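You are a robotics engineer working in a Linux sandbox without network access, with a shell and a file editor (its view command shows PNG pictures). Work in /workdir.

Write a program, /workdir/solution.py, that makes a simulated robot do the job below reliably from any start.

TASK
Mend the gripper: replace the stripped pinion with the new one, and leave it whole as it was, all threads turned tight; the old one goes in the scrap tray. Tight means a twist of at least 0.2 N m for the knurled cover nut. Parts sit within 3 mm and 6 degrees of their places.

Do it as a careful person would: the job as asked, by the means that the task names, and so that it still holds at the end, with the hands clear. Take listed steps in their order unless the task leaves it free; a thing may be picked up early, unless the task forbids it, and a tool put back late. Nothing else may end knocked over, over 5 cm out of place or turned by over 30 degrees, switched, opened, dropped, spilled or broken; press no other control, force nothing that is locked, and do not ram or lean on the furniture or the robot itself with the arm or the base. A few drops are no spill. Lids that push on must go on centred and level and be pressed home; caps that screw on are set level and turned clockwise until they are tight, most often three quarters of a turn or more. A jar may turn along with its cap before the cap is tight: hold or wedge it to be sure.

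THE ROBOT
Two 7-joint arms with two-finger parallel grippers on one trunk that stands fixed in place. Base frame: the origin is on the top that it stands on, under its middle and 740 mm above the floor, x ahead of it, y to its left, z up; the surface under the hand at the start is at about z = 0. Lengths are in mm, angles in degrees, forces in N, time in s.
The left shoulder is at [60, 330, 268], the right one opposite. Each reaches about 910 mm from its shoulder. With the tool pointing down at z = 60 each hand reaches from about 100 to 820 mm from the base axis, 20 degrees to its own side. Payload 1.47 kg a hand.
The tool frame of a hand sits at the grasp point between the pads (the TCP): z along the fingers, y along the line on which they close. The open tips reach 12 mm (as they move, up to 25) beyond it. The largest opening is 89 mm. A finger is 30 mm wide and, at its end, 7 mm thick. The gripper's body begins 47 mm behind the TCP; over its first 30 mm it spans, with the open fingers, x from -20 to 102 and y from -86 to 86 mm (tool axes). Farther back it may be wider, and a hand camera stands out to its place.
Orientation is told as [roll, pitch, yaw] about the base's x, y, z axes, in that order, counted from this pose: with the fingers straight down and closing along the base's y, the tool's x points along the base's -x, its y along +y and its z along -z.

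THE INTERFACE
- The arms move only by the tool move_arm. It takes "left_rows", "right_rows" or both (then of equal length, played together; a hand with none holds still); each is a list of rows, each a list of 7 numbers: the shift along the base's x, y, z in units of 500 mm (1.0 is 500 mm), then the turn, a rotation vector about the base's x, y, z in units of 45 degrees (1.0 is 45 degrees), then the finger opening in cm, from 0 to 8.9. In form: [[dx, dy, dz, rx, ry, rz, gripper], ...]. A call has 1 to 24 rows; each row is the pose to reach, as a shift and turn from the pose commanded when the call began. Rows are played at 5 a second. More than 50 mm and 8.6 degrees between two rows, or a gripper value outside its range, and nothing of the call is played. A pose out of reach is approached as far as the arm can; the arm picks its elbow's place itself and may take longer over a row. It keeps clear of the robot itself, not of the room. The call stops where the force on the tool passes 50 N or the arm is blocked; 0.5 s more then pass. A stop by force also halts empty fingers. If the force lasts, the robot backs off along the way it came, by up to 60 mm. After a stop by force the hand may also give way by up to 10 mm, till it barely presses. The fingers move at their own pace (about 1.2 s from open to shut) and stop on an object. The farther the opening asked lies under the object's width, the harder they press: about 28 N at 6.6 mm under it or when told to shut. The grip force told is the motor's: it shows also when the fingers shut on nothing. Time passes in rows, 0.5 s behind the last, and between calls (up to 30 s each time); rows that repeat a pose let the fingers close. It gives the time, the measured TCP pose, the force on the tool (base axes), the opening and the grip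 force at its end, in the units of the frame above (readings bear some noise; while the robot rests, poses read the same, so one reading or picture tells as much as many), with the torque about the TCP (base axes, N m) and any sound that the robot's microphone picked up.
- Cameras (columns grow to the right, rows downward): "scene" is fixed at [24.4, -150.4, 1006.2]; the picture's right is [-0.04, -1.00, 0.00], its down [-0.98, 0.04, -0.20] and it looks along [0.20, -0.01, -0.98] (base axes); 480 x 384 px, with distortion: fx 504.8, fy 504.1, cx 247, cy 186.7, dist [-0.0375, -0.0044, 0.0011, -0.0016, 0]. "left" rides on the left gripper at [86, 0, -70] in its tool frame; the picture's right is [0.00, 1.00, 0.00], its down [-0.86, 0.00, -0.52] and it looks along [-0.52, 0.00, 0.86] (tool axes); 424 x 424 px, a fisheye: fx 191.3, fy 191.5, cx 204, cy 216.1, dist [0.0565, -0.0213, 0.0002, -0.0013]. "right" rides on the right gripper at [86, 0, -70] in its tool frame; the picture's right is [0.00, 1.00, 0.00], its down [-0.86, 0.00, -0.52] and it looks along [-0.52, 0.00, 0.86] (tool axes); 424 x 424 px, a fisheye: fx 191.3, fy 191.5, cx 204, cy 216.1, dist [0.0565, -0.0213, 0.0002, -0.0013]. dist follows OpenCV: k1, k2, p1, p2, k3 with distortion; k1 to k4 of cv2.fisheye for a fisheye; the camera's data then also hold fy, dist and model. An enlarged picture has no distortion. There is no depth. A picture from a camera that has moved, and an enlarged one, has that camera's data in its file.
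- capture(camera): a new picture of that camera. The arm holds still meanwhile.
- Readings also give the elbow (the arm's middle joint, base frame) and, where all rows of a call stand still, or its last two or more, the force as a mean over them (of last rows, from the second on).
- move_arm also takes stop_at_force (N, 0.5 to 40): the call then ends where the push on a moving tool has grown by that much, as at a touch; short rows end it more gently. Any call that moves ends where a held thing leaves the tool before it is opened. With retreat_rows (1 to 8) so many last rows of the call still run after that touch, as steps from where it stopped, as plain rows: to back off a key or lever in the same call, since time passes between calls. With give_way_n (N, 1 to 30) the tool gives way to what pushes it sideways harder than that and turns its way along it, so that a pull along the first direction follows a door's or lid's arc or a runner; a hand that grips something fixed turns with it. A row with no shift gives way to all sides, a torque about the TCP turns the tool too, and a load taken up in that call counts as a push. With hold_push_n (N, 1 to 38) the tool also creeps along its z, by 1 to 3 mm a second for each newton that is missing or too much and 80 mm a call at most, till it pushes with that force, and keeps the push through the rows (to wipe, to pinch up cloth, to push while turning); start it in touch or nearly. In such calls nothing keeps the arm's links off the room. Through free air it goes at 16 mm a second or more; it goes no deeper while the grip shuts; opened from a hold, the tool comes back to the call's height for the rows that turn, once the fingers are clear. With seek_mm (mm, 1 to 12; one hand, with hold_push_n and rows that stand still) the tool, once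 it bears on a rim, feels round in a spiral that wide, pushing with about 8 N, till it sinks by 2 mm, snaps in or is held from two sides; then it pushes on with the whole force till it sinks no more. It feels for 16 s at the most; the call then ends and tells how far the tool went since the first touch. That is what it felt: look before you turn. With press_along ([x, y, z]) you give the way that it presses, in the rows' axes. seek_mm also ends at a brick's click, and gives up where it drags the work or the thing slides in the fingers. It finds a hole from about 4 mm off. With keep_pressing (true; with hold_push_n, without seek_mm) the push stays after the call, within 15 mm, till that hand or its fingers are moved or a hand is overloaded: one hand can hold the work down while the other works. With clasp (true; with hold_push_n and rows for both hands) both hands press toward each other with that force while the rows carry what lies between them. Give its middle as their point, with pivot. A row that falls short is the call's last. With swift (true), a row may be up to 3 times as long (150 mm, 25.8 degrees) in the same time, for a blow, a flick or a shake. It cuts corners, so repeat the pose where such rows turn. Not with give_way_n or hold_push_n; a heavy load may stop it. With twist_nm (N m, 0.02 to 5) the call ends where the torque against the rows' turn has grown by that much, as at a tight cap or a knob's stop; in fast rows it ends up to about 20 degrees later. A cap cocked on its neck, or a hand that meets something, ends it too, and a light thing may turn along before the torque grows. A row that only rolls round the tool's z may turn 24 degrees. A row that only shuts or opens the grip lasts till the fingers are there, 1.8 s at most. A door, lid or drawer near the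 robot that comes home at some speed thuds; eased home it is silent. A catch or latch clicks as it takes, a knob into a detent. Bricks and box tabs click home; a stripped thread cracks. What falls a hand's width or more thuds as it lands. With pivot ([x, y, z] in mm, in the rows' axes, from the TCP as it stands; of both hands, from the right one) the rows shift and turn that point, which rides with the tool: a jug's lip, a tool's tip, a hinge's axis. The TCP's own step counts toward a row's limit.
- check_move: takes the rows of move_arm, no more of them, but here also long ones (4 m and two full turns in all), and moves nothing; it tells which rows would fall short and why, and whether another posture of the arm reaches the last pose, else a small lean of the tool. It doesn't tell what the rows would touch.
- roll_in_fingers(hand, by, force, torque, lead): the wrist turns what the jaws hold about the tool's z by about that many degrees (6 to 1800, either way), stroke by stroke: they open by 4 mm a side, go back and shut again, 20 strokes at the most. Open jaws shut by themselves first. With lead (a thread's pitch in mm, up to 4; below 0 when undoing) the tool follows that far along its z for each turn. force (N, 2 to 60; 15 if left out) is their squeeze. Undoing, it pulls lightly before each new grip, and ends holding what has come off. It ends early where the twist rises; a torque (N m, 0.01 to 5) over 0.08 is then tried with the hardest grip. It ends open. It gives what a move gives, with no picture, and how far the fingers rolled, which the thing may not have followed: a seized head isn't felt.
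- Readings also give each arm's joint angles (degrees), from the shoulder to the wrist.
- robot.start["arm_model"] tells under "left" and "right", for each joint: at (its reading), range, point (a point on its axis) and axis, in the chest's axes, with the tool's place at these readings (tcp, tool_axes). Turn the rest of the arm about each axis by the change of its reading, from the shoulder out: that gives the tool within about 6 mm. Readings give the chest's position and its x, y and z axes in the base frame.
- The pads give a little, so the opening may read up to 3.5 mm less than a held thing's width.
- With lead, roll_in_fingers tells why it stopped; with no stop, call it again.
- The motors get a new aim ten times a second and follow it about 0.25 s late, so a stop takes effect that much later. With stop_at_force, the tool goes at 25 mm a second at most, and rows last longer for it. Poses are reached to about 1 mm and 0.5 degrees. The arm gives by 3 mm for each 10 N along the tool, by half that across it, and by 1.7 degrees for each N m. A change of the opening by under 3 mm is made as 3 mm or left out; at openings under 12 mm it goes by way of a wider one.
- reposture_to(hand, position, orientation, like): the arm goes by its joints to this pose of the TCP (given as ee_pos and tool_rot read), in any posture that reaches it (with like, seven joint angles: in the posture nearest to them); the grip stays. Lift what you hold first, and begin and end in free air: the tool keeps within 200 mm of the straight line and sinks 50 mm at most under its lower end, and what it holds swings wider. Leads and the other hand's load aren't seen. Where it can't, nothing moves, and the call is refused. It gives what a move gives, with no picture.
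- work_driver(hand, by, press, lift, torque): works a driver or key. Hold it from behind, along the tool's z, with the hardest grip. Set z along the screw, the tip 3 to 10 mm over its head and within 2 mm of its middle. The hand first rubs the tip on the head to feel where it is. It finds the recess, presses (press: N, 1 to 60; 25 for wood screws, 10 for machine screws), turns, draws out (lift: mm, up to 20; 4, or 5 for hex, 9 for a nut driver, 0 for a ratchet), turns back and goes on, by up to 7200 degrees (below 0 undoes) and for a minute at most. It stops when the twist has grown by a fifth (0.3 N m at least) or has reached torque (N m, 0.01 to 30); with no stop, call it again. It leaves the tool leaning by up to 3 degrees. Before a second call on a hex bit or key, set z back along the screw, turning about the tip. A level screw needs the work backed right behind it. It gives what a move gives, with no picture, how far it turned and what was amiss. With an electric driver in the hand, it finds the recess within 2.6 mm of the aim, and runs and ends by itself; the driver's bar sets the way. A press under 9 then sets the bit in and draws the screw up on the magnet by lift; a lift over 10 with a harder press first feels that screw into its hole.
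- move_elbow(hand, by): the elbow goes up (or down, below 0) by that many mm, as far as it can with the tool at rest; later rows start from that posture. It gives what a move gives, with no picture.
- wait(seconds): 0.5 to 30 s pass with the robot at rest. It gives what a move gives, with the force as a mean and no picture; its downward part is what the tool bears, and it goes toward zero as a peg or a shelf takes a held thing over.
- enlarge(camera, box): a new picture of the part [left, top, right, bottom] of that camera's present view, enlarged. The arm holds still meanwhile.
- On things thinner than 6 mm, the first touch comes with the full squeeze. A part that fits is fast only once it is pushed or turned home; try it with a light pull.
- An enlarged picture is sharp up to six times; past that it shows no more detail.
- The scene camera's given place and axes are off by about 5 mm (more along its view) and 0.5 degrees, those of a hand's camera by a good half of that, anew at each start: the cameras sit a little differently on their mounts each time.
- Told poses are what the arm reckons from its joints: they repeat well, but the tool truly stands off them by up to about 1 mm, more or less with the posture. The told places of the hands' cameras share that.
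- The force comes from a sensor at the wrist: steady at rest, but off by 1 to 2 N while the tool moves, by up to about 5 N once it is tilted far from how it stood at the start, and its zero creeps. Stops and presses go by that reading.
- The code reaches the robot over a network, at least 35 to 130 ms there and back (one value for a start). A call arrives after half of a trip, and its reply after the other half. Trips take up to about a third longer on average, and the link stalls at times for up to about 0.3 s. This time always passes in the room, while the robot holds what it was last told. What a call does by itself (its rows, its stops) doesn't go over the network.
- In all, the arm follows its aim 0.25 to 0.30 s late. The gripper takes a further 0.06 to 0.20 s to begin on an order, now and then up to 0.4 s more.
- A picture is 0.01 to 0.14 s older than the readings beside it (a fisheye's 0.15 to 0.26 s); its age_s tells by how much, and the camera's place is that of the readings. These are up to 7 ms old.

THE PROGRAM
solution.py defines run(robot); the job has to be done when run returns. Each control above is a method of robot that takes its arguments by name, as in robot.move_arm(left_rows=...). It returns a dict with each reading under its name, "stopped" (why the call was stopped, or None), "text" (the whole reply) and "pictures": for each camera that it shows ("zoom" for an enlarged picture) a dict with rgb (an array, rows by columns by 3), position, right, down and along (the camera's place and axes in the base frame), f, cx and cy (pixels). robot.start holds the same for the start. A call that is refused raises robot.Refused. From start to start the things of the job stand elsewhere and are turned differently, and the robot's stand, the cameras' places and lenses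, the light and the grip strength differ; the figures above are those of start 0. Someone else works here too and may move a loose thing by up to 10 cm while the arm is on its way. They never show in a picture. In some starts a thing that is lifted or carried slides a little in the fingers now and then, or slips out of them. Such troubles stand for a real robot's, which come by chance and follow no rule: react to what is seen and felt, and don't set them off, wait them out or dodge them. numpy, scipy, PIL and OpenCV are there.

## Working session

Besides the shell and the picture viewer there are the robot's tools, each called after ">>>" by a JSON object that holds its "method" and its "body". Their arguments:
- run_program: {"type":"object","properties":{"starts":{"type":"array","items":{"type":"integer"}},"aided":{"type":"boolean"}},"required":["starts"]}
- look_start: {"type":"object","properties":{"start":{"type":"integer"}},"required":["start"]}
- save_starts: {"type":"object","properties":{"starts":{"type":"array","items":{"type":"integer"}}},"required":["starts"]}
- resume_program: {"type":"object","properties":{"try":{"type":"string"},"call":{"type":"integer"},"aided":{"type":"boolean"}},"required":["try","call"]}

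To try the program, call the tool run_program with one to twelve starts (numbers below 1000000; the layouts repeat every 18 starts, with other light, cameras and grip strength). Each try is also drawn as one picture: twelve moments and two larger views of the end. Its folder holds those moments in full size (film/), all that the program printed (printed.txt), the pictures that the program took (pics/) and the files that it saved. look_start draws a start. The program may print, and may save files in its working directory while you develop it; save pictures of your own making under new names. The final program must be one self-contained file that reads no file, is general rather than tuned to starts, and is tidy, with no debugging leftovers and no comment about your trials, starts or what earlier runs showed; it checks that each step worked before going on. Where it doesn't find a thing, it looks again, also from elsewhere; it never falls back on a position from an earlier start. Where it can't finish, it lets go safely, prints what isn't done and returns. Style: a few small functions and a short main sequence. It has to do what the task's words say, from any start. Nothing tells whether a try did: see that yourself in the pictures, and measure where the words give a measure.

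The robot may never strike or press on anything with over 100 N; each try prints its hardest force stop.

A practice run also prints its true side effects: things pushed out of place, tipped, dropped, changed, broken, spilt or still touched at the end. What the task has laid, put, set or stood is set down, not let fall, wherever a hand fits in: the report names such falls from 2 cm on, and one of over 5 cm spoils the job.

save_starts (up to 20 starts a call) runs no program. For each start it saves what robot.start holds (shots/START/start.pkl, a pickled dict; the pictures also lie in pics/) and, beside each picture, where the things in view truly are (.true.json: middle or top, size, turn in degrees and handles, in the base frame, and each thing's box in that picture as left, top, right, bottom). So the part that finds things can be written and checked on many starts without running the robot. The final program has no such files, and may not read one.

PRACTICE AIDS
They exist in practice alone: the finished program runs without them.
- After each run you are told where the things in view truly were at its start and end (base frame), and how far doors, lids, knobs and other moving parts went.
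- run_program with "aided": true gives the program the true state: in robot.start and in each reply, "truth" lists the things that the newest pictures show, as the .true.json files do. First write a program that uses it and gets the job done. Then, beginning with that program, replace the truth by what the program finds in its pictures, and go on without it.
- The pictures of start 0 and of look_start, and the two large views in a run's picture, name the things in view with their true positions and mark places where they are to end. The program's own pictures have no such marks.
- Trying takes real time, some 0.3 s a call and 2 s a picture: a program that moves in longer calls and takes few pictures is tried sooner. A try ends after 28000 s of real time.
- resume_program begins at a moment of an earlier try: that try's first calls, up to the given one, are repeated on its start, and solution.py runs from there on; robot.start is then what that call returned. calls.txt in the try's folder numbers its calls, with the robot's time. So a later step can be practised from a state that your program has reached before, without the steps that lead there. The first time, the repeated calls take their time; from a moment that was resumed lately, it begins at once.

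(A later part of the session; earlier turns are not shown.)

```bash
cd /workdir; ls runs | tail -20; ls runs/016_start4; wc -l dev/src/*.py
```

```text
011_start9
012_start9
013_start9
014_start9
015_start0
015_start1
015_start10
015_start11
015_start2
015_start3
015_start4
015_start5
015_start6
015_start7
015_start8
015_start9
016_start0
016_start10
016_start2
016_start4
calls.txt
film
film.png
fit001.jpg
fit001.pkl
fit002.jpg
fit002.pkl
fit003.jpg
fit003.pkl
fit004.jpg
fit004.pkl
fit005.jpg
fit005.pkl
fit006.jpg
fit006.pkl
fit007.jpg
fit007.pkl
fit008.jpg
fit008.pkl
fit009.jpg
fit009.pkl
fit010.jpg
fit010.pkl
fit011.jpg
fit011.pkl
fit012.jpg
fit012.pkl
fit013.jpg
fit013.pkl
fit014.jpg
fit014.pkl
fit015.jpg
fit015.pkl
fit016.jpg
fit016.pkl
fit017.jpg
fit017.pkl
fit018.jpg
fit018.pkl
fit019.jpg
fit019.pkl
fit020.jpg
fit020.pkl
fit021.jpg
fit021.pkl
fit022.jpg
fit022.pkl
fit023.jpg
fit023.pkl
fit024.jpg
fit024.pkl
fit025.jpg
fit025.pkl
fit026.jpg
fit026.pkl
fit027.jpg
fit027.pkl
fit028.jpg
fit028.pkl
fit029.jpg
fit029.pkl
fit030.jpg
fit030.pkl
fit031.jpg
fit031.pkl
fit032.jpg
fit032.pkl
fit033.jpg
fit033.pkl
fit034.jpg
fit034.pkl
fit035.jpg
fit035.pkl
fit036.jpg
fit036.pkl
fit037.jpg
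fit037.pkl
fit038.jpg
fit038.pkl
fit039.jpg
fit039.pkl
fit040.jpg
fit040.pkl
fit041.jpg
fit041.pkl
fit042.jpg
fit042.pkl
fit043.jpg
fit043.pkl
fit044.jpg
fit044.pkl
fit045.jpg
fit045.pkl
fit046.jpg
fit046.pkl
fit047.jpg
fit047.pkl
fit048.jpg
fit048.pkl
fit049.jpg
fit049.pkl
fit050.jpg
fit050.pkl
fit051.jpg
fit051.pkl
fit052.jpg
fit052.pkl
fit053.jpg
fit053.pkl
fit054.jpg
fit054.pkl
fit055.jpg
fit055.pkl
fit056.jpg
fit056.pkl
fit057.jpg
fit057.pkl
fit058.jpg
fit058.pkl
fit059.jpg
fit059.pkl
fit060.jpg
fit060.pkl
fit061.jpg
fit061.pkl
fit062.jpg
fit062.pkl
fit063.jpg
fit063.pkl
fit064.jpg
fit064.pkl
log.txt
pics
printed.txt
solution.py
wide0007.pkl
wide0279.pkl
wide0351.pkl
wide0375.pkl
wide0401.pkl
wide0429.pkl
wide0500.pkl
wide0568.pkl
wide0636.pkl
wide0704.pkl
wide0772.pkl
  193 dev/src/a_head.py
  219 dev/src/b_see.py
  282 dev/src/c_hand.py
  419 dev/src/d_job.py
   52 dev/src/z_dev.py
 1165 total
```

```bash
cd /workdir; cat dev/src/a_head.py dev/src/b_see.py
```

```text
"""Mend the rack gripper: nuts off, cover off, change the pinion, cover on, nuts tight.

Lengths are in mm, angles in degrees, forces in N and twists in N m. The gripper that is being
mended is called the gearbox here, to tell it from the robot's own hands. A part's place is the
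middle of its top face; its yaw is that of a hand that grips it, the fingers closing along its y.
"""
from dataclasses import dataclass, replace
from itertools import chain, combinations, product

import cv2
import numpy as np
from scipy.ndimage import gaussian_filter1d
from scipy.optimize import least_squares
from scipy.spatial.transform import Rotation

UP = np.array([0.0, 0.0, 1.0])
FLAT = np.array([1.0, 1.0, 0.0])


class Trouble(Exception):
    """A step did not work out."""


class NoWay(Trouble):
    """The hand cannot get there."""


class Slipped(Trouble):
    """The part is no longer in the fingers."""


# ---------------------------------------------------------------- geometry

def wrap(angle, period=360.0):
    return (angle + period / 2) % period - period / 2


def heading(vector):
    return np.degrees(np.arctan2(vector[1], vector[0]))


def turned(yaw):
    return Rotation.from_euler('z', yaw, degrees=True)


def span(a, b):
    """Distance between two places, seen from above."""
    return np.linalg.norm((np.asarray(a, float) - b)[..., :2], axis=-1)


def at_height(place, z):
    return place * FLAT + z * UP


def grid(centre, half, cell):
    """A level square of points round the centre."""
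    line = np.arange(-round(half / cell), round(half / cell) + 1) * cell
    x, y = np.meshgrid(line, line, indexing='ij')
    return centre + np.stack([x, y, 0 * x], axis=-1)


@dataclass
class Pose:
    place: np.ndarray
    turn: Rotation

    @property
    def yaw(self):
        return heading(self.turn.apply([1, 0, 0]))

    @property
    def tilt(self):
        return np.degrees(np.arccos(min(1.0, self.turn.apply(UP)[2])))

    def inverse(self):
        return Pose(-self.turn.inv().apply(self.place), self.turn.inv())

    def __call__(self, points):
        return np.asarray(points, float) @ self.turn.as_matrix().T + self.place

    def __mul__(self, other):
        return Pose(self(other.place), self.turn * other.turn)


def level(place, yaw=0.0):
    return Pose(np.array(place, float), turned(yaw))


@dataclass
class Box:
    pose: Pose
    half: tuple

    def distance(self, points):
        return np.linalg.norm(np.maximum(abs(self.pose.inverse()(points)) - self.half, 0), axis=-1)

    def points(self):
        """A lattice that fills the box, finer in a small one."""
        cell = 7 if max(self.half) < 30 else 16
        return self.pose(list(product(*(np.linspace(-h, h, 2 + int(2 * h / cell)) for h in self.half))))


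def boxes_at(pose, solids):
    return [Box(pose * level(middle), half) for middle, half in solids]


# ---------------------------------------------------------------- the parts

def ring(radius, z=0.0, y=0.0, count=32):
    """Edge points of a circle. Like every outline: rows of a point and the direction across the edge."""
    out = turned(np.arange(count) * 360 / count).apply([1, 0, 0])
    return np.stack([out * radius + [0, y, z], out], axis=1)


def edge(start, end, count):
    points = np.linspace(start, end, 2 * count + 1)[1::2]
    across = np.cross(np.subtract(end, start), UP) / span(end, start)
    return np.stack([points, np.tile(across, (count, 1))], axis=1)


def repeated(outline, count):
    return np.concatenate([outline @ turned(k * 360 / count).as_matrix().T for k in range(count)])


@dataclass(eq=False)
class Kind:
    name: str
    tint: tuple          # lowest and highest log(red / green) and log(green / blue), the table's being zero
    outline: np.ndarray
    shaded: np.ndarray   # its outline in the shade of the fingers
    solids: list         # middles and half sizes of the boxes that hold it: first its foot, last where it is gripped
    grip: float          # height of the TCP over its top
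    period: float        # it looks the same after this turn
    entry: float         # how far it slides onto its shaft or studs

    @property
    def half(self):
        return self.solids[0][1]

    @property
    def height(self):
        return self.half[2] - self.solids[0][0][2]

    @property
    def width(self):
        return 2 * self.solids[-1][1][1]


@dataclass(eq=False)
class Part:
    kind: Kind
    seat: Pose           # where it rests on the gearbox
    pose: Pose           # where it was last seen; None if it has not been


STUD_OFFSET = 47         # the two studs, from the gearbox's middle along its y
COVER_TOP = 101          # top of the cover's boss and of the tight nuts; the gearbox's pose is counted here
PINION_TOP = 96
THREAD_TURNS = 6
THREAD_PITCH = 1.0
TIGHT = 0.22             # the twist that a nut has to withstand
TOO_TIGHT = 0.4
GEARBOX_SOLIDS = [((0, 0, -60.5), (92, 33, 40.5)), ((0, 0, -60.5), (22, 58, 40.5)), ((0, 0, -97), (52, 62, 4)),
                  ((61, 0, 9.5), (11, 15, 29.5)), ((-61, 0, 9.5), (11, 15, 29.5))]

NUT_EDGES = np.concatenate([ring(3.3, count=24), ring(12.5, count=48)])
COVER_EDGES = np.concatenate([
    ring(8.6), ring(12.3),
    repeated(np.concatenate([ring(3.6, -15, STUD_OFFSET, 12), edge((24, -58, -15), (24, 58, -15), 16),
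                             edge((-24, 58, -15), (24, 58, -15), 8)]), 2)])
TEETH = repeated(np.concatenate([edge((15.5, 1.55, -16), (18, 0.6, -16), 2), edge((15.5, -1.55, -16), (18, -0.6, -16), 2),
                                 edge((13.4, 2.2, -16), (13.2, 3.1, -16), 1)]), 16)

NUT = Kind('nut', ((0.03, 0.35), (0.42, 2.0)), NUT_EDGES, NUT_EDGES, [((0, 0, -7.5), (13, 13, 7.5))], 14.5, 1, 3)
COVER = Kind('cover', ((-2.0, -1.5), (-0.3, -0.2)), COVER_EDGES, COVER_EDGES,
             [((0, 0, -17.5), (24, 58, 2.5)), ((0, 0, -7.5), (13, 13, 7.5))], 12, 180, 15)
NEW_PINION = Kind('new pinion', ((-0.02, 0.022), (0.07, 0.12)),
                  np.concatenate([ring(4.2, -0.2), ring(8.05, -0.8), TEETH]), np.concatenate([ring(4.65), ring(7.25), TEETH]),
                  [((0, 0, -21), (18, 18, 5)), ((0, 0, -8), (8, 8, 8))], 11.5, 22.5, 19)
OLD_PINION = replace(NEW_PINION, name='stripped pinion', tint=((0.08, 0.2), (0.35, 0.6)))
CLOSED = replace(COVER, name='closed gearbox', outline=np.concatenate([
    COVER_EDGES[abs(COVER_EDGES[:, 0, 1]) < 32], repeated(NUT_EDGES + [[0, STUD_OFFSET, 0], [0, 0, 0]], 2)]))
GOOD_FIT = 0.38

TRAY_TINT = ((0.35, -0.15), (2.0, 0.25))
TRAY_HALF = (50, 65, 14)
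TRAY_FLOOR = 4
PAPER_TINT = ((-0.02, 0.04), (0.1, 0.16))
LEAFLET_HALF = (30, 210, 149)    # with the prop behind its sheet
LEAFLET_LEAN = 27
LEAFLET_DEPTH = 90               # how far its prop reaches back from its middle


# ---------------------------------------------------------------- pictures

def camera_axes(pic):
    return np.column_stack([pic['right'], pic['down'], pic['along']])


def remounted(pic, mount):
    """The picture with its camera shifted and turned by the six numbers of mount, in its own axes."""
    axes = camera_axes(pic)
    right, down, along = (axes @ Rotation.from_rotvec(mount[3:], degrees=True).as_matrix()).T
    return dict(pic, position=pic['position'] + axes @ mount[:3], right=right, down=down, along=along)


def project(pic, points):
    """Column and row at which the picture shows points of the base frame."""
    x, y, z = np.moveaxis((points - pic['position']) @ camera_axes(pic), -1, 0)
    k = pic.get('dist')
    if pic.get('model') == 'fisheye':
        radius = np.hypot(x, y) + 1e-9
        angle = np.arctan2(radius, z)
        scale = angle * np.polyval([*k[::-1], 1], angle ** 2) / radius
        x, y = x * scale, y * scale
    else:
        x, y = x / np.maximum(z, 1), y / np.maximum(z, 1)
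        if k is not None:
            r2 = np.minimum(x * x + y * y, 1)
            scale = np.polyval([k[4], k[1], k[0], 1], r2)
            x, y = (x * scale + 2 * k[2] * x * y + k[3] * (r2 + 2 * x * x),
                    y * scale + 2 * k[3] * x * y + k[2] * (r2 + 2 * y * y))
    return np.stack([pic['cx'] + pic['f'] * x, pic['cy'] + pic.get('fy', pic['f']) * y], axis=-1)


def sample(image, pixels):
    """The image's values at a two-dimensional array of pixels; NaN outside it."""
    return cv2.remap(image, pixels.astype(np.float32), None, cv2.INTER_LINEAR, borderValue=(np.nan,) * 4)


def log_colour(pic, blur):
    return np.log(cv2.GaussianBlur(pic['rgb'].astype(np.float32), (0, 0), blur) + 10)


def pixels_per_mm(pic, place):
    return pic['f'] / np.linalg.norm(place - pic['position'])


class TopView:
    """A picture laid on a level plane, its colours counted from the table's."""

    def __init__(self, pic, centre, half=500, cell=2.0):
        self.points, self.cell = grid(centre, half, cell), cell
        colour = sample(log_colour(pic, 0.7), project(pic, self.points))
        sight = self.points - pic['position']
        colour[sight @ pic['along'] < 0.45 * np.linalg.norm(sight, axis=-1)] = np.nan
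        self.tint = colour[..., :2] - colour[..., 1:]
        self.light = colour.mean(axis=-1)
        seen = ~np.isnan(self.light)
        if seen.any():
            warmth = self.tint.sum(axis=-1)
            counts, edges = np.histogram(warmth[seen], 160, (-0.4, 0.4))
            table = abs(warmth - edges[gaussian_filter1d(counts, 2).argmax()]) < 0.02
            self.tint -= np.median(self.tint[table], axis=0)
            self.light -= np.median(self.light[table])

    def mask(self, tint):
        return ((self.tint > tint[0]) & (self.tint < tint[1])).all(axis=-1)

    def hulls(self, tint, thinnest=8):
        """The convex outlines of the patches of that tint, the largest first."""
        size = round(thinnest / self.cell) | 1
        brush = cv2.getStructuringElement(cv2.MORPH_ELLIPSE, (size, size))
        mask = cv2.morphologyEx(self.mask(tint).astype(np.uint8), cv2.MORPH_OPEN, brush)
        contours = cv2.findContours(mask, cv2.RETR_EXTERNAL, cv2.CHAIN_APPROX_SIMPLE)[0]
        hulls = [cv2.convexHull(contour)[:, 0] for contour in sorted(contours, key=cv2.contourArea, reverse=True)]
        return [self.points[hull[:, 1], hull[:, 0], :2].astype(np.float32) for hull in hulls]

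    def patches(self, tint, half, least, most):
        """Poses, with y along the long side, of the patches of that tint whose size is within these factors."""
        found = []
        for hull in self.hulls(tint):
            middle, sides, angle = cv2.minAreaRect(hull)
            factors = np.sort(sides) / 2 / half[:2]
            if least < factors.min() and factors.max() < most:
                found.append(level([*middle, self.points[0, 0, 2]], angle + 90 * (sides[0] > sides[1])))
        return found


def spot_gearbox(pic, centre):
    """Rough pose of the closed gearbox: two nuts at their distance with the cover between them."""
    view = TopView(pic, at_height(centre, COVER_TOP))
    covered = view.points[view.mask(COVER.tint)]
    nuts = [pose.place for pose in view.patches(NUT.tint, NUT.half, 0.5, 1.6)]
    for a, b in combinations(nuts, 2):
        middle = (a + b) / 2
        if abs(span(a, b) - 2 * STUD_OFFSET) < 10 and (span(covered, middle) < 25).sum() * view.cell ** 2 > 700:
            return level(middle, heading(b - a) + 90)
    return None


def spot_tray(pic, centre):
    view = TopView(pic, at_height(centre, 2 * TRAY_HALF[2] - 4))
    for pose in view.patches(TRAY_TINT, TRAY_HALF, 0.85, 1.25):
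        return Box(level(at_height(pose.place, TRAY_HALF[2]), pose.yaw), TRAY_HALF)
    return None


def spot_leaflet(pic, centre):
    """The standing leaflet, from the edge of its sheet that rests on the table."""
    for hull in TopView(pic, at_height(centre, 0), half=600).hulls(PAPER_TINT)[:1]:
        corners = np.pad(cv2.approxPolyDP(hull, 15, True)[:, 0], ((0, 0), (0, 1)))
        sides = [(a, b) for a, b in zip(corners, np.roll(corners, -1, axis=0))
                 if abs(span(a, b) - 2 * LEAFLET_HALF[1]) < 50]
        for a, b in sorted(sides, key=lambda side: span((side[0] + side[1]) / 2, pic['position']))[:1]:
            back = np.cross(b - a, UP)
            foot = level((a + b) / 2, heading(back * np.sign(back @ (corners.mean(axis=0) - a))))
            lean = Pose(np.zeros(3), Rotation.from_euler('y', LEAFLET_LEAN, degrees=True))
            return Box(foot * lean * level([LEAFLET_HALF[0], 0, LEAFLET_HALF[2]]), LEAFLET_HALF)
    return None


def image_normals(pic, outline, pose):
    """Unit vectors across the outline's edges as they lie in the picture."""
    points, across = outline[:, 0], outline[:, 1]
    along = project(pic, pose(points + 0.1 * np.cross(across, UP))) - project(pic, pose(points))
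    return along[:, ::-1] * [1, -1] / np.linalg.norm(along, axis=1, keepdims=True)


def best_match(pic, outline, poses, shifts, blur):
    """Of all poses and shifts, the one at which the outline lies best on edges, and how well (up to 1)."""
    pixels = max(0.8, blur * pixels_per_mm(pic, poses[0].place))
    down, right = np.gradient(log_colour(pic, pixels) * pixels, axis=(0, 1))
    best = (-1.0, poses[0])
    for pose in poses:
        at = project(pic, pose(outline[:, 0]) + shifts[:, None])
        gx, gy = sample(right, at), sample(down, at)
        nx, ny = image_normals(pic, outline, pose).T[..., None]
        across, along = np.linalg.norm(gx * nx + gy * ny, axis=-1), np.linalg.norm(gy * nx - gx * ny, axis=-1)
        scores = np.nan_to_num((across - along) / (across + along + 0.03)).mean(axis=1)
        if scores.max() > best[0]:
            best = (scores.max(), Pose(pose.place + shifts[scores.argmax()], pose.turn))
    return best[1], best[0]


def edge_pixels(pic, outline, pose, band):
    """For each point of the outline, the pixel of the sharpest edge within the band and its weight."""
    offsets = np.linspace(-band - 0.3, band + 0.3, 41)
    at = project(pic, pose(outline[:, None, 0] + outline[:, None, 1] * offsets[:, None]))
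    profiles = gaussian_filter1d(sample(log_colour(pic, 1.0), at), 1.5, axis=1, order=1)
    contrast = np.nan_to_num(np.linalg.norm(profiles, axis=-1)) / (offsets[1] - offsets[0])
    peak = (contrast * (abs(offsets) <= band)).argmax(axis=1)
    rows = np.arange(len(outline))
    strength = contrast[rows, peak]
    crest = (strength >= contrast[rows, peak - 1]) & (strength >= contrast[rows, peak + 1])
    return at[rows, peak], crest * strength / (strength + 0.1)


def misses(pic, outline, pose, edges):
    """How far, in mm, each point of the outline lies from its edge in the picture."""
    pixels, weights = edges
    error = (project(pic, pose(outline[:, 0])) - pixels) * image_normals(pic, outline, pose)
    return error.sum(axis=1) * weights / pixels_per_mm(pic, pose.place)


def fit_outline(pic, outline, pose, doubt):
    """The pose near the given one that fits the edges; doubt is how far its x, y, z and yaw may be off."""
    def moved(change):
        return Pose(pose.place + change[:3], turned(change[3]) * pose.turn)

    def residuals(change, edges):
        return np.append(np.arcsinh(misses(pic, outline, moved(change), edges) / 0.08), change / doubt)

    change = np.zeros(4)
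    for band in (1.2, 0.7, 0.45):
        change = least_squares(residuals, change, args=(edge_pixels(pic, outline, moved(change), band),)).x
    return moved(change)


def in_sight(pic, points, boxes):
    """Which of the points no box hides from the camera."""
    probes = points + (pic['position'] - points) * np.linspace(0.02, 0.9, 60)[:, None, None]
    return np.all([box.distance(probes).min(axis=0) > 0 for box in boxes], axis=0)


def measure(pic, kind, guess, reach, depth=0.0, swing=0.0, hiders=()):
    """A part's pose and how well it fits, sought within reach (level), depth (in height) and swing (in yaw)."""
    core = Box(guess * level(kind.solids[-1][0]), 0.9 * np.array(kind.solids[-1][1]))
    outline = kind.outline[in_sight(pic, guess(kind.outline[:, 0]), [core, *hiders])]
    sight = guess.place - pic['position']
    step = max(0.6, reach / 12)
    heights = np.linspace(-depth, depth, 1 + 2 * int(np.ceil(depth / 2)))
    shifts = (grid(np.zeros(3), reach, step).reshape(-1, 1, 3) + heights[:, None] * sight / sight[2]).reshape(-1, 3)
    yaws = np.linspace(-swing, swing, 1 + 2 * int(np.ceil(swing * kind.half[1] / 50)))
    pose, _ = best_match(pic, outline, [guess * level(np.zeros(3), yaw) for yaw in yaws], shifts, step / 2)
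    pose = fit_outline(pic, outline, pose, np.array([3, 3, 3 if depth else 0.001, 3 if swing else 0.001]))
    pose, score = best_match(pic, outline, [pose], np.zeros((1, 3)), 0.25)
    dev_fit(pic, kind, guess, pose, score, outline, dict(reach=reach, depth=depth, swing=swing, hiders=hiders))  #DEV
    return pose, score


def calibrate(pics, rough):
    """The hand camera's true mounting and the gearbox's pose, from views of it at several yaws."""
    fits = [measure(pic, CLOSED, rough, reach=10, depth=6, swing=2) for pic in pics]
    views = [(pic, edge_pixels(pic, CLOSED.outline, pose, 0.5))
             for pic, (pose, score) in zip(pics, fits) if score > GOOD_FIT]
    if len(views) < 3:
        raise Trouble('the gearbox does not show clearly from close by')

    def gearbox(numbers):
        return level(rough.place + [*numbers[6:8], 0], rough.yaw + numbers[8])

    def residuals(numbers, scale):
        errors = [misses(remounted(pic, numbers[:6]), CLOSED.outline, gearbox(numbers), edges) for pic, edges in views]
        return np.append(np.arcsinh(np.concatenate(errors) / scale), numbers[:6] / [2, 2, 2, 0.2, 0.2, 0.2])

    numbers = np.zeros(9)
    for scale in (2.0, 0.25):
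        numbers = least_squares(residuals, numbers, args=(scale,)).x
    return numbers[:6], gearbox(numbers)
```

```bash
cd /workdir; cat dev/src/c_hand.py
```

```text
# ---------------------------------------------------------------- the robot

WRIST = 155              # the wrist turns this far to either side
REACH = (175, 690)       # from the shoulder, with the fingers down
STRETCH = 380            # nearer than this to the shoulder, the elbow swings out backward
CRUISE = 200             # the hand and what it holds pass over the gearbox at this height
HIGH = 330               # and over everything at this one
TRIES = 5
STROKES = 16             # of the wrist on one nut, at the most


class Hand:
    """One arm, its fingers pointing down. A stop is its x, y, z and yaw, the yaw counted as the wrist winds."""

    def __init__(self, robot, side):
        self.robot, self.side, self.sign = robot, side, 1 if side == 'left' else -1
        self.shoulder = FLAT * np.add(robot.start['arm_model'][side]['point'][0], robot.start['chest position'])
        self.mount = np.zeros(6)     # correction of its camera's place
        self.slack = 13              # room left beside a part that it reaches for
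        self.load = None             # the part in the fingers
        self.hold = None             # that part's pose in the hand
        self.read(robot.start)
        self.opening = min(self.width, 89)
        self.first_pose = self.pose

    def read(self, reply):
        angles = reply[self.side + '_tool_rot']
        self.pose = Pose(np.array(reply[self.side + '_ee_pos']), Rotation.from_euler('xyz', angles, degrees=True))
        self.stop = self.stop_at(self.pose, self.sign * reply[self.side + '_joint angles'][6])
        self.width = reply[self.side + '_width']
        self.twist = reply[self.side + '_wrist_torque'][2]
        if self.load and self.width < self.load.kind.width - 5:
            part, self.load = self.load, None
            below = level(at_height(self.pose.place, part.kind.height), (self.pose * self.hold).yaw)
            part.pose = part.seat if span(self.pose.place, part.seat.place) < 15 else below
            dev_log('SLIPPED', part.kind.name, self.stop)  #DEV
            raise Slipped(f'the {part.kind.name} slipped out of the fingers')
        return reply

    def easy_yaw(self, place):
        """The yaw at which the wrist is in the middle of its range."""
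        return heading(place[:3] - self.shoulder) + 180

    def winding(self, stop):
        return stop[3] - self.easy_yaw(stop)

    def stop_at(self, pose, winding=0.0):
        near = self.easy_yaw(pose.place) + winding
        return np.append(pose.place, near + wrap(pose.yaw - near))

    def reaches(self, places, margin=0):
        distance = span(places, self.shoulder)
        return (distance > REACH[0] + margin) & (distance < REACH[1] - margin)

    def solids(self):
        """Fingers, their links, the camera, its counterpart and the gripper's body."""
        pad = (self.width if self.load else self.opening) / 2
        return [((0, pad + 6.5, 0), (15, 6.5, 25)), ((0, -pad - 6.5, 0), (15, 6.5, 25)),
                ((0, 0, 51), (20, pad + 42, 26)), ((-62, 0, 80), (45, 30, 33)), ((45, 0, 125), (20, 25, 30)),
                ((0, 0, 170), (40, 66, 93))]

    def body_points(self, with_load):
        boxes = boxes_at(level(np.zeros(3)), self.solids())
        if self.load and with_load:
            boxes += boxes_at(self.hold, self.load.kind.solids)
        return np.concatenate([box.points() for box in boxes])

    def rows(self, path):
        """The rows for a path. One with little turn also sets the hand upright again."""
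        changes = np.asarray(path) - self.stop
        lean = (turned(self.stop[3]) * self.pose.turn.inv()).as_rotvec(degrees=True) * (abs(changes[:, 3]).max() < 20)
        rows = [[*change[:3] / 500, *(lean + change[3] * UP) / 45, self.opening / 10] for change in changes]
        return {self.side + '_rows': np.array(rows).tolist()}

    def can_follow(self, path):
        return 'every row is in reach' in self.robot.check_move(**self.rows(path))['text']

    def play(self, path, **guards):
        """Plays one call; true if one of the guards ended it."""
        reply = self.read(self.robot.move_arm(**self.rows(path), **guards))
        if reply['stopped']:
            self.rest()
        if 'out of reach' in reply['text'] or (reply['stopped'] and not guards):
            raise Trouble(f"the {self.side} arm was held up: {reply['stopped'] or 'out of reach'}")
        return bool(reply['stopped'])

    def follow(self, *stops, step=45.0, **guards):
        path = spaced([self.stop, *stops], step, 7.5)
        return any(self.play(path[k:k + 24], **guards) for k in range(0, len(path), 24))

    def rise(self, height, **options):
        return self.follow(raised(self.stop, height), **options)

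    def roll(self, angle, pace=23.5, **guards):
        """Turns on the spot, counter-clockwise from above, by pace degrees a row."""
        return self.play(spaced([self.stop, self.stop + [0, 0, 0, angle]], 1, pace), **guards)

    def roll_room(self, direction):
        """How far the hand can turn on the spot in that direction."""
        most = WRIST - direction * self.winding(self.stop)
        for angle in np.arange(min(most, 2 * WRIST), 0, -15):
            if self.can_follow(spaced([self.stop, self.stop + [0, 0, 0, direction * (angle + 4)]], 1, 23.5)):
                return angle
        return 0.0

    def fingers(self, opening):
        if abs(opening - self.opening) > 1:
            self.opening = opening
            self.read(self.robot.move_arm(**{self.side + '_rows': [[0, 0, 0, 0, 0, 0, opening / 10]]}))

    def open_for(self, kind):
        self.fingers(kind.width + 2 * self.slack)

    def shut_on(self, kind):
        """Shuts the fingers as hard as they go; true if they stop at the part's width."""
        self.fingers(0)
        return abs(self.width - kind.width) < 3

    def release(self):
        part, self.load = self.load, None
        pose = self.pose * self.hold
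        part.pose = level(pose.place, pose.yaw)
        self.open_for(part.kind)
        return part

    def rest(self):
        self.read(self.robot.wait(seconds=0.5))

    def look(self, place=None, radius=0):
        """A picture of the whole view or, enlarged, of the surroundings of a place."""
        self.rest()
        if place is None:
            return remounted(self.robot.capture(camera=self.side)['pictures'][self.side], self.mount)
        lens, place = self.robot.start['pictures'][self.side], (self.first_pose * self.pose.inverse())(place)
        half = np.clip(radius * pixels_per_mm(lens, place), 36, 115)
        middle = np.clip(project(lens, place), half, len(lens['rgb']) - 1 - half)
        box = [int(value) for value in (*middle - half, *middle + half)]
        return remounted(self.robot.enlarge(camera=self.side, box=box)['pictures']['zoom'], self.mount)


def raised(stop, height):
    return stop + [0, 0, height, 0]


def with_height(stop, z):
    return raised(stop, z - stop[2])


def spaced(stops, step, turn):
    """The path through the stops, the first left out, in steps no longer than step and turn."""
    path = []
    for a, b in zip(stops, stops[1:]):
        count = max(np.linalg.norm(b[:3] - a[:3]) / step, abs(b[3] - a[3]) / turn)
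        path.extend(np.linspace(a, b, 1 + int(np.ceil(count - 1e-6)))[1:])
    return path or [stops[-1]]


class Bench:
    """What is known of the things on the table."""

    def __init__(self, robot):
        self.robot = robot
        self.hands = [Hand(robot, 'left'), Hand(robot, 'right')]
        self.worker, self.helper = self.hands
        self.posts = [Box(level(place), (60, 60, 400)) for place in [np.zeros(3)] + [h.shoulder for h in self.hands]]
        self.gearbox = self.tray = self.leaflet = None
        self.parts = []

    def list_parts(self):
        tight = [self.gearbox * level([0, y, 0]) for y in (STUD_OFFSET, -STUD_OFFSET)]
        shaft = self.gearbox * level((PINION_TOP - COVER_TOP) * UP)
        self.nuts = [Part(NUT, pose * level(THREAD_TURNS * THREAD_PITCH * UP), pose) for pose in tight]
        self.cover = Part(COVER, self.gearbox, self.gearbox)
        self.old, self.new = Part(OLD_PINION, shaft, shaft), Part(NEW_PINION, shaft, None)
        self.parts = [*self.nuts, self.cover, self.old, self.new]

    def backdrop(self):
        """All that lies behind the leaflet, where a wall may be."""
        depth = self.gearbox.inverse()(self.leaflet.pose.place)[1]
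        return Box(self.gearbox * level([0, depth + np.sign(depth) * (LEAFLET_DEPTH + 500), 0]), (2000, 500, 2000))

    def obstacles(self, but=None):
        boxes = [self.tray] if self.tray and self.tray is not but else []
        if self.leaflet:
            boxes += [self.leaflet, self.backdrop()]
        if self.gearbox:
            boxes += boxes_at(self.gearbox, GEARBOX_SOLIDS)
        for part in self.parts:
            if part.pose and part is not but and all(hand.load is not part for hand in self.hands):
                boxes += boxes_at(part.pose, part.kind.solids)
        return boxes

    def in_tray(self, place, margin=0):
        return bool(self.tray) and (abs(self.tray.pose.inverse()(place)[:2]) < np.array(TRAY_HALF[:2]) - margin).all()

    def gaps(self, hand, path, but=None, with_load=True):
        """For each obstacle, how near the hand and its load come to it on that path."""
        body = hand.body_points(with_load)
        points = np.concatenate([level(stop[:3], stop[3])(body) for stop in path])
        return np.array([box.distance(points).min() for box in self.obstacles(but)] + [np.inf])

    def room(self, places):
        """How far places on the table are from everything."""
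        return np.min([box.distance(at_height(places, 10)) for box in self.obstacles() + self.posts], axis=0)

    def sightings(self, pic, part, least=0.4):
        """Where on the table the picture shows something like the part, or that share of it, the likeliest first."""
        kind = part.kind
        view = TopView(pic, at_height(self.gearbox.place, kind.half[2]))
        hiders = [box for box in self.obstacles(but=part) + self.posts if box is not self.tray]
        found = [level(at_height(pose.place, kind.height + TRAY_FLOOR * self.in_tray(pose.place)), pose.yaw)
                 for pose in view.patches(kind.tint, kind.half, least, 1.8)
                 if in_sight(pic, pose.place[None], hiders)[0] and any(hand.reaches(pose.place) for hand in self.hands)]
        return sorted(found, key=lambda pose: span(pose.place, (part.pose or self.gearbox).place))

    def notice(self, pic):
        """Follows the tray and the loose parts if the picture shows that they have been moved."""
        self.tray = spot_tray(pic, self.gearbox.place) or self.tray
        for part in self.parts:
            if part.pose is None or (part.pose.place[2] < 50 and all(hand.load is not part for hand in self.hands)):
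                for pose in self.sightings(pic, part, 0.85 if part.pose else 0.4)[:1]:
                    if part.pose is None or 20 < span(pose.place, part.pose.place) < 130:
                        dev_log('NOTICED', part.kind.name, part.pose and part.pose.place, pose.place)  #DEV
                        part.pose = pose


def routes(hand, goal, lowest):
    """Ways to a stop: up, round the shoulder and down, low ones first, the hand turning on the way, before or after."""
    share = np.linspace(0, 1, 9)
    start, end = hand.stop[:3] - hand.shoulder, goal[:3] - hand.shoulder
    bearings = heading(start) + share * wrap(heading(end) - heading(start))
    radii = np.interp(share, [0, 1], [span(start, 0), span(end, 0)])
    places = hand.shoulder + turned(bearings).apply([1, 0, 0]) * radii[:, None]
    for height in sorted({max(height, goal[2], lowest) for height in (0, CRUISE, HIGH)}):
        for done in (share, np.ones(9), np.zeros(9)):
            windings = hand.winding(hand.stop) + done * (hand.winding(goal) - hand.winding(hand.stop))
            arc = [[x, y, height, bearing + 180 + winding] for (x, y, _), bearing, winding in zip(places, bearings, windings)]
            yield [with_height(hand.stop, height), *np.array(arc), with_height(goal, height)]


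def travel(bench, hand, goals, hover=0.0, but=None):
    """Brings the hand to hover over the first of the goals that it can get down to, and returns that goal."""
    lowest = 0 if bench.leaflet else HIGH
    for goal in goals:
        if bench.gaps(hand, spaced([raised(goal, 60), goal], 15, 1), but).min() < 0.5:
            continue
        for route in routes(hand, raised(goal, hover), lowest):
            clear = bench.gaps(hand, spaced(route, 30, 15)) > np.clip(bench.gaps(hand, route[:1]) - 2, 0.5, 8)
            if clear.all() and hand.can_follow([*route, goal]):
                hand.follow(*route, raised(goal, hover))
                return goal
    raise NoWay(f'the {hand.side} hand finds no way there')


def ranked(bench, hand, poses, but=None):
    """The stops for these poses of the hand: those with much room and little turning first."""
    def merit(stop):
        room = np.minimum(bench.gaps(hand, [stop, raised(stop, 30)], but), 20).sum()
        return room - 0.5 * span(stop[:3], poses[0].place) - 0.01 * abs(stop[3] - hand.stop[3]) - 0.015 * abs(hand.winding(stop))

    stops = [hand.stop_at(pose) for pose in poses]
    return sorted((stop for stop in stops if abs(hand.winding(stop)) < WRIST), key=merit, reverse=True)


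def any_yaw(place, step=15, first=0):
    return [level(place, first + yaw) for yaw in np.arange(0, 360, step)]


def withdraw(bench, hand):
    """Takes the hand up and away from the gearbox, to its own side."""
    bearing = heading(bench.gearbox.place - hand.shoulder)
    places = [hand.shoulder + turned(bearing + hand.sign * aside).apply([STRETCH, 0, HIGH + 70]) for aside in (25, 10)]
    travel(bench, hand, chain.from_iterable(ranked(bench, hand, any_yaw(place, 45)) for place in places))


def park(bench, hand):
    """Puts an arm out to its side, with its shoulder turned away from the work."""
    y = hand.sign * max(430.0, hand.sign * bench.gearbox.place[1] + 300)
    hand.read(bench.robot.reposture_to(hand=hand.side, position=[340, y, 500], orientation=[0, 0, -90 * hand.sign],
                                       like=[70, -42, -62, 97, -38, 115, 100]))
```

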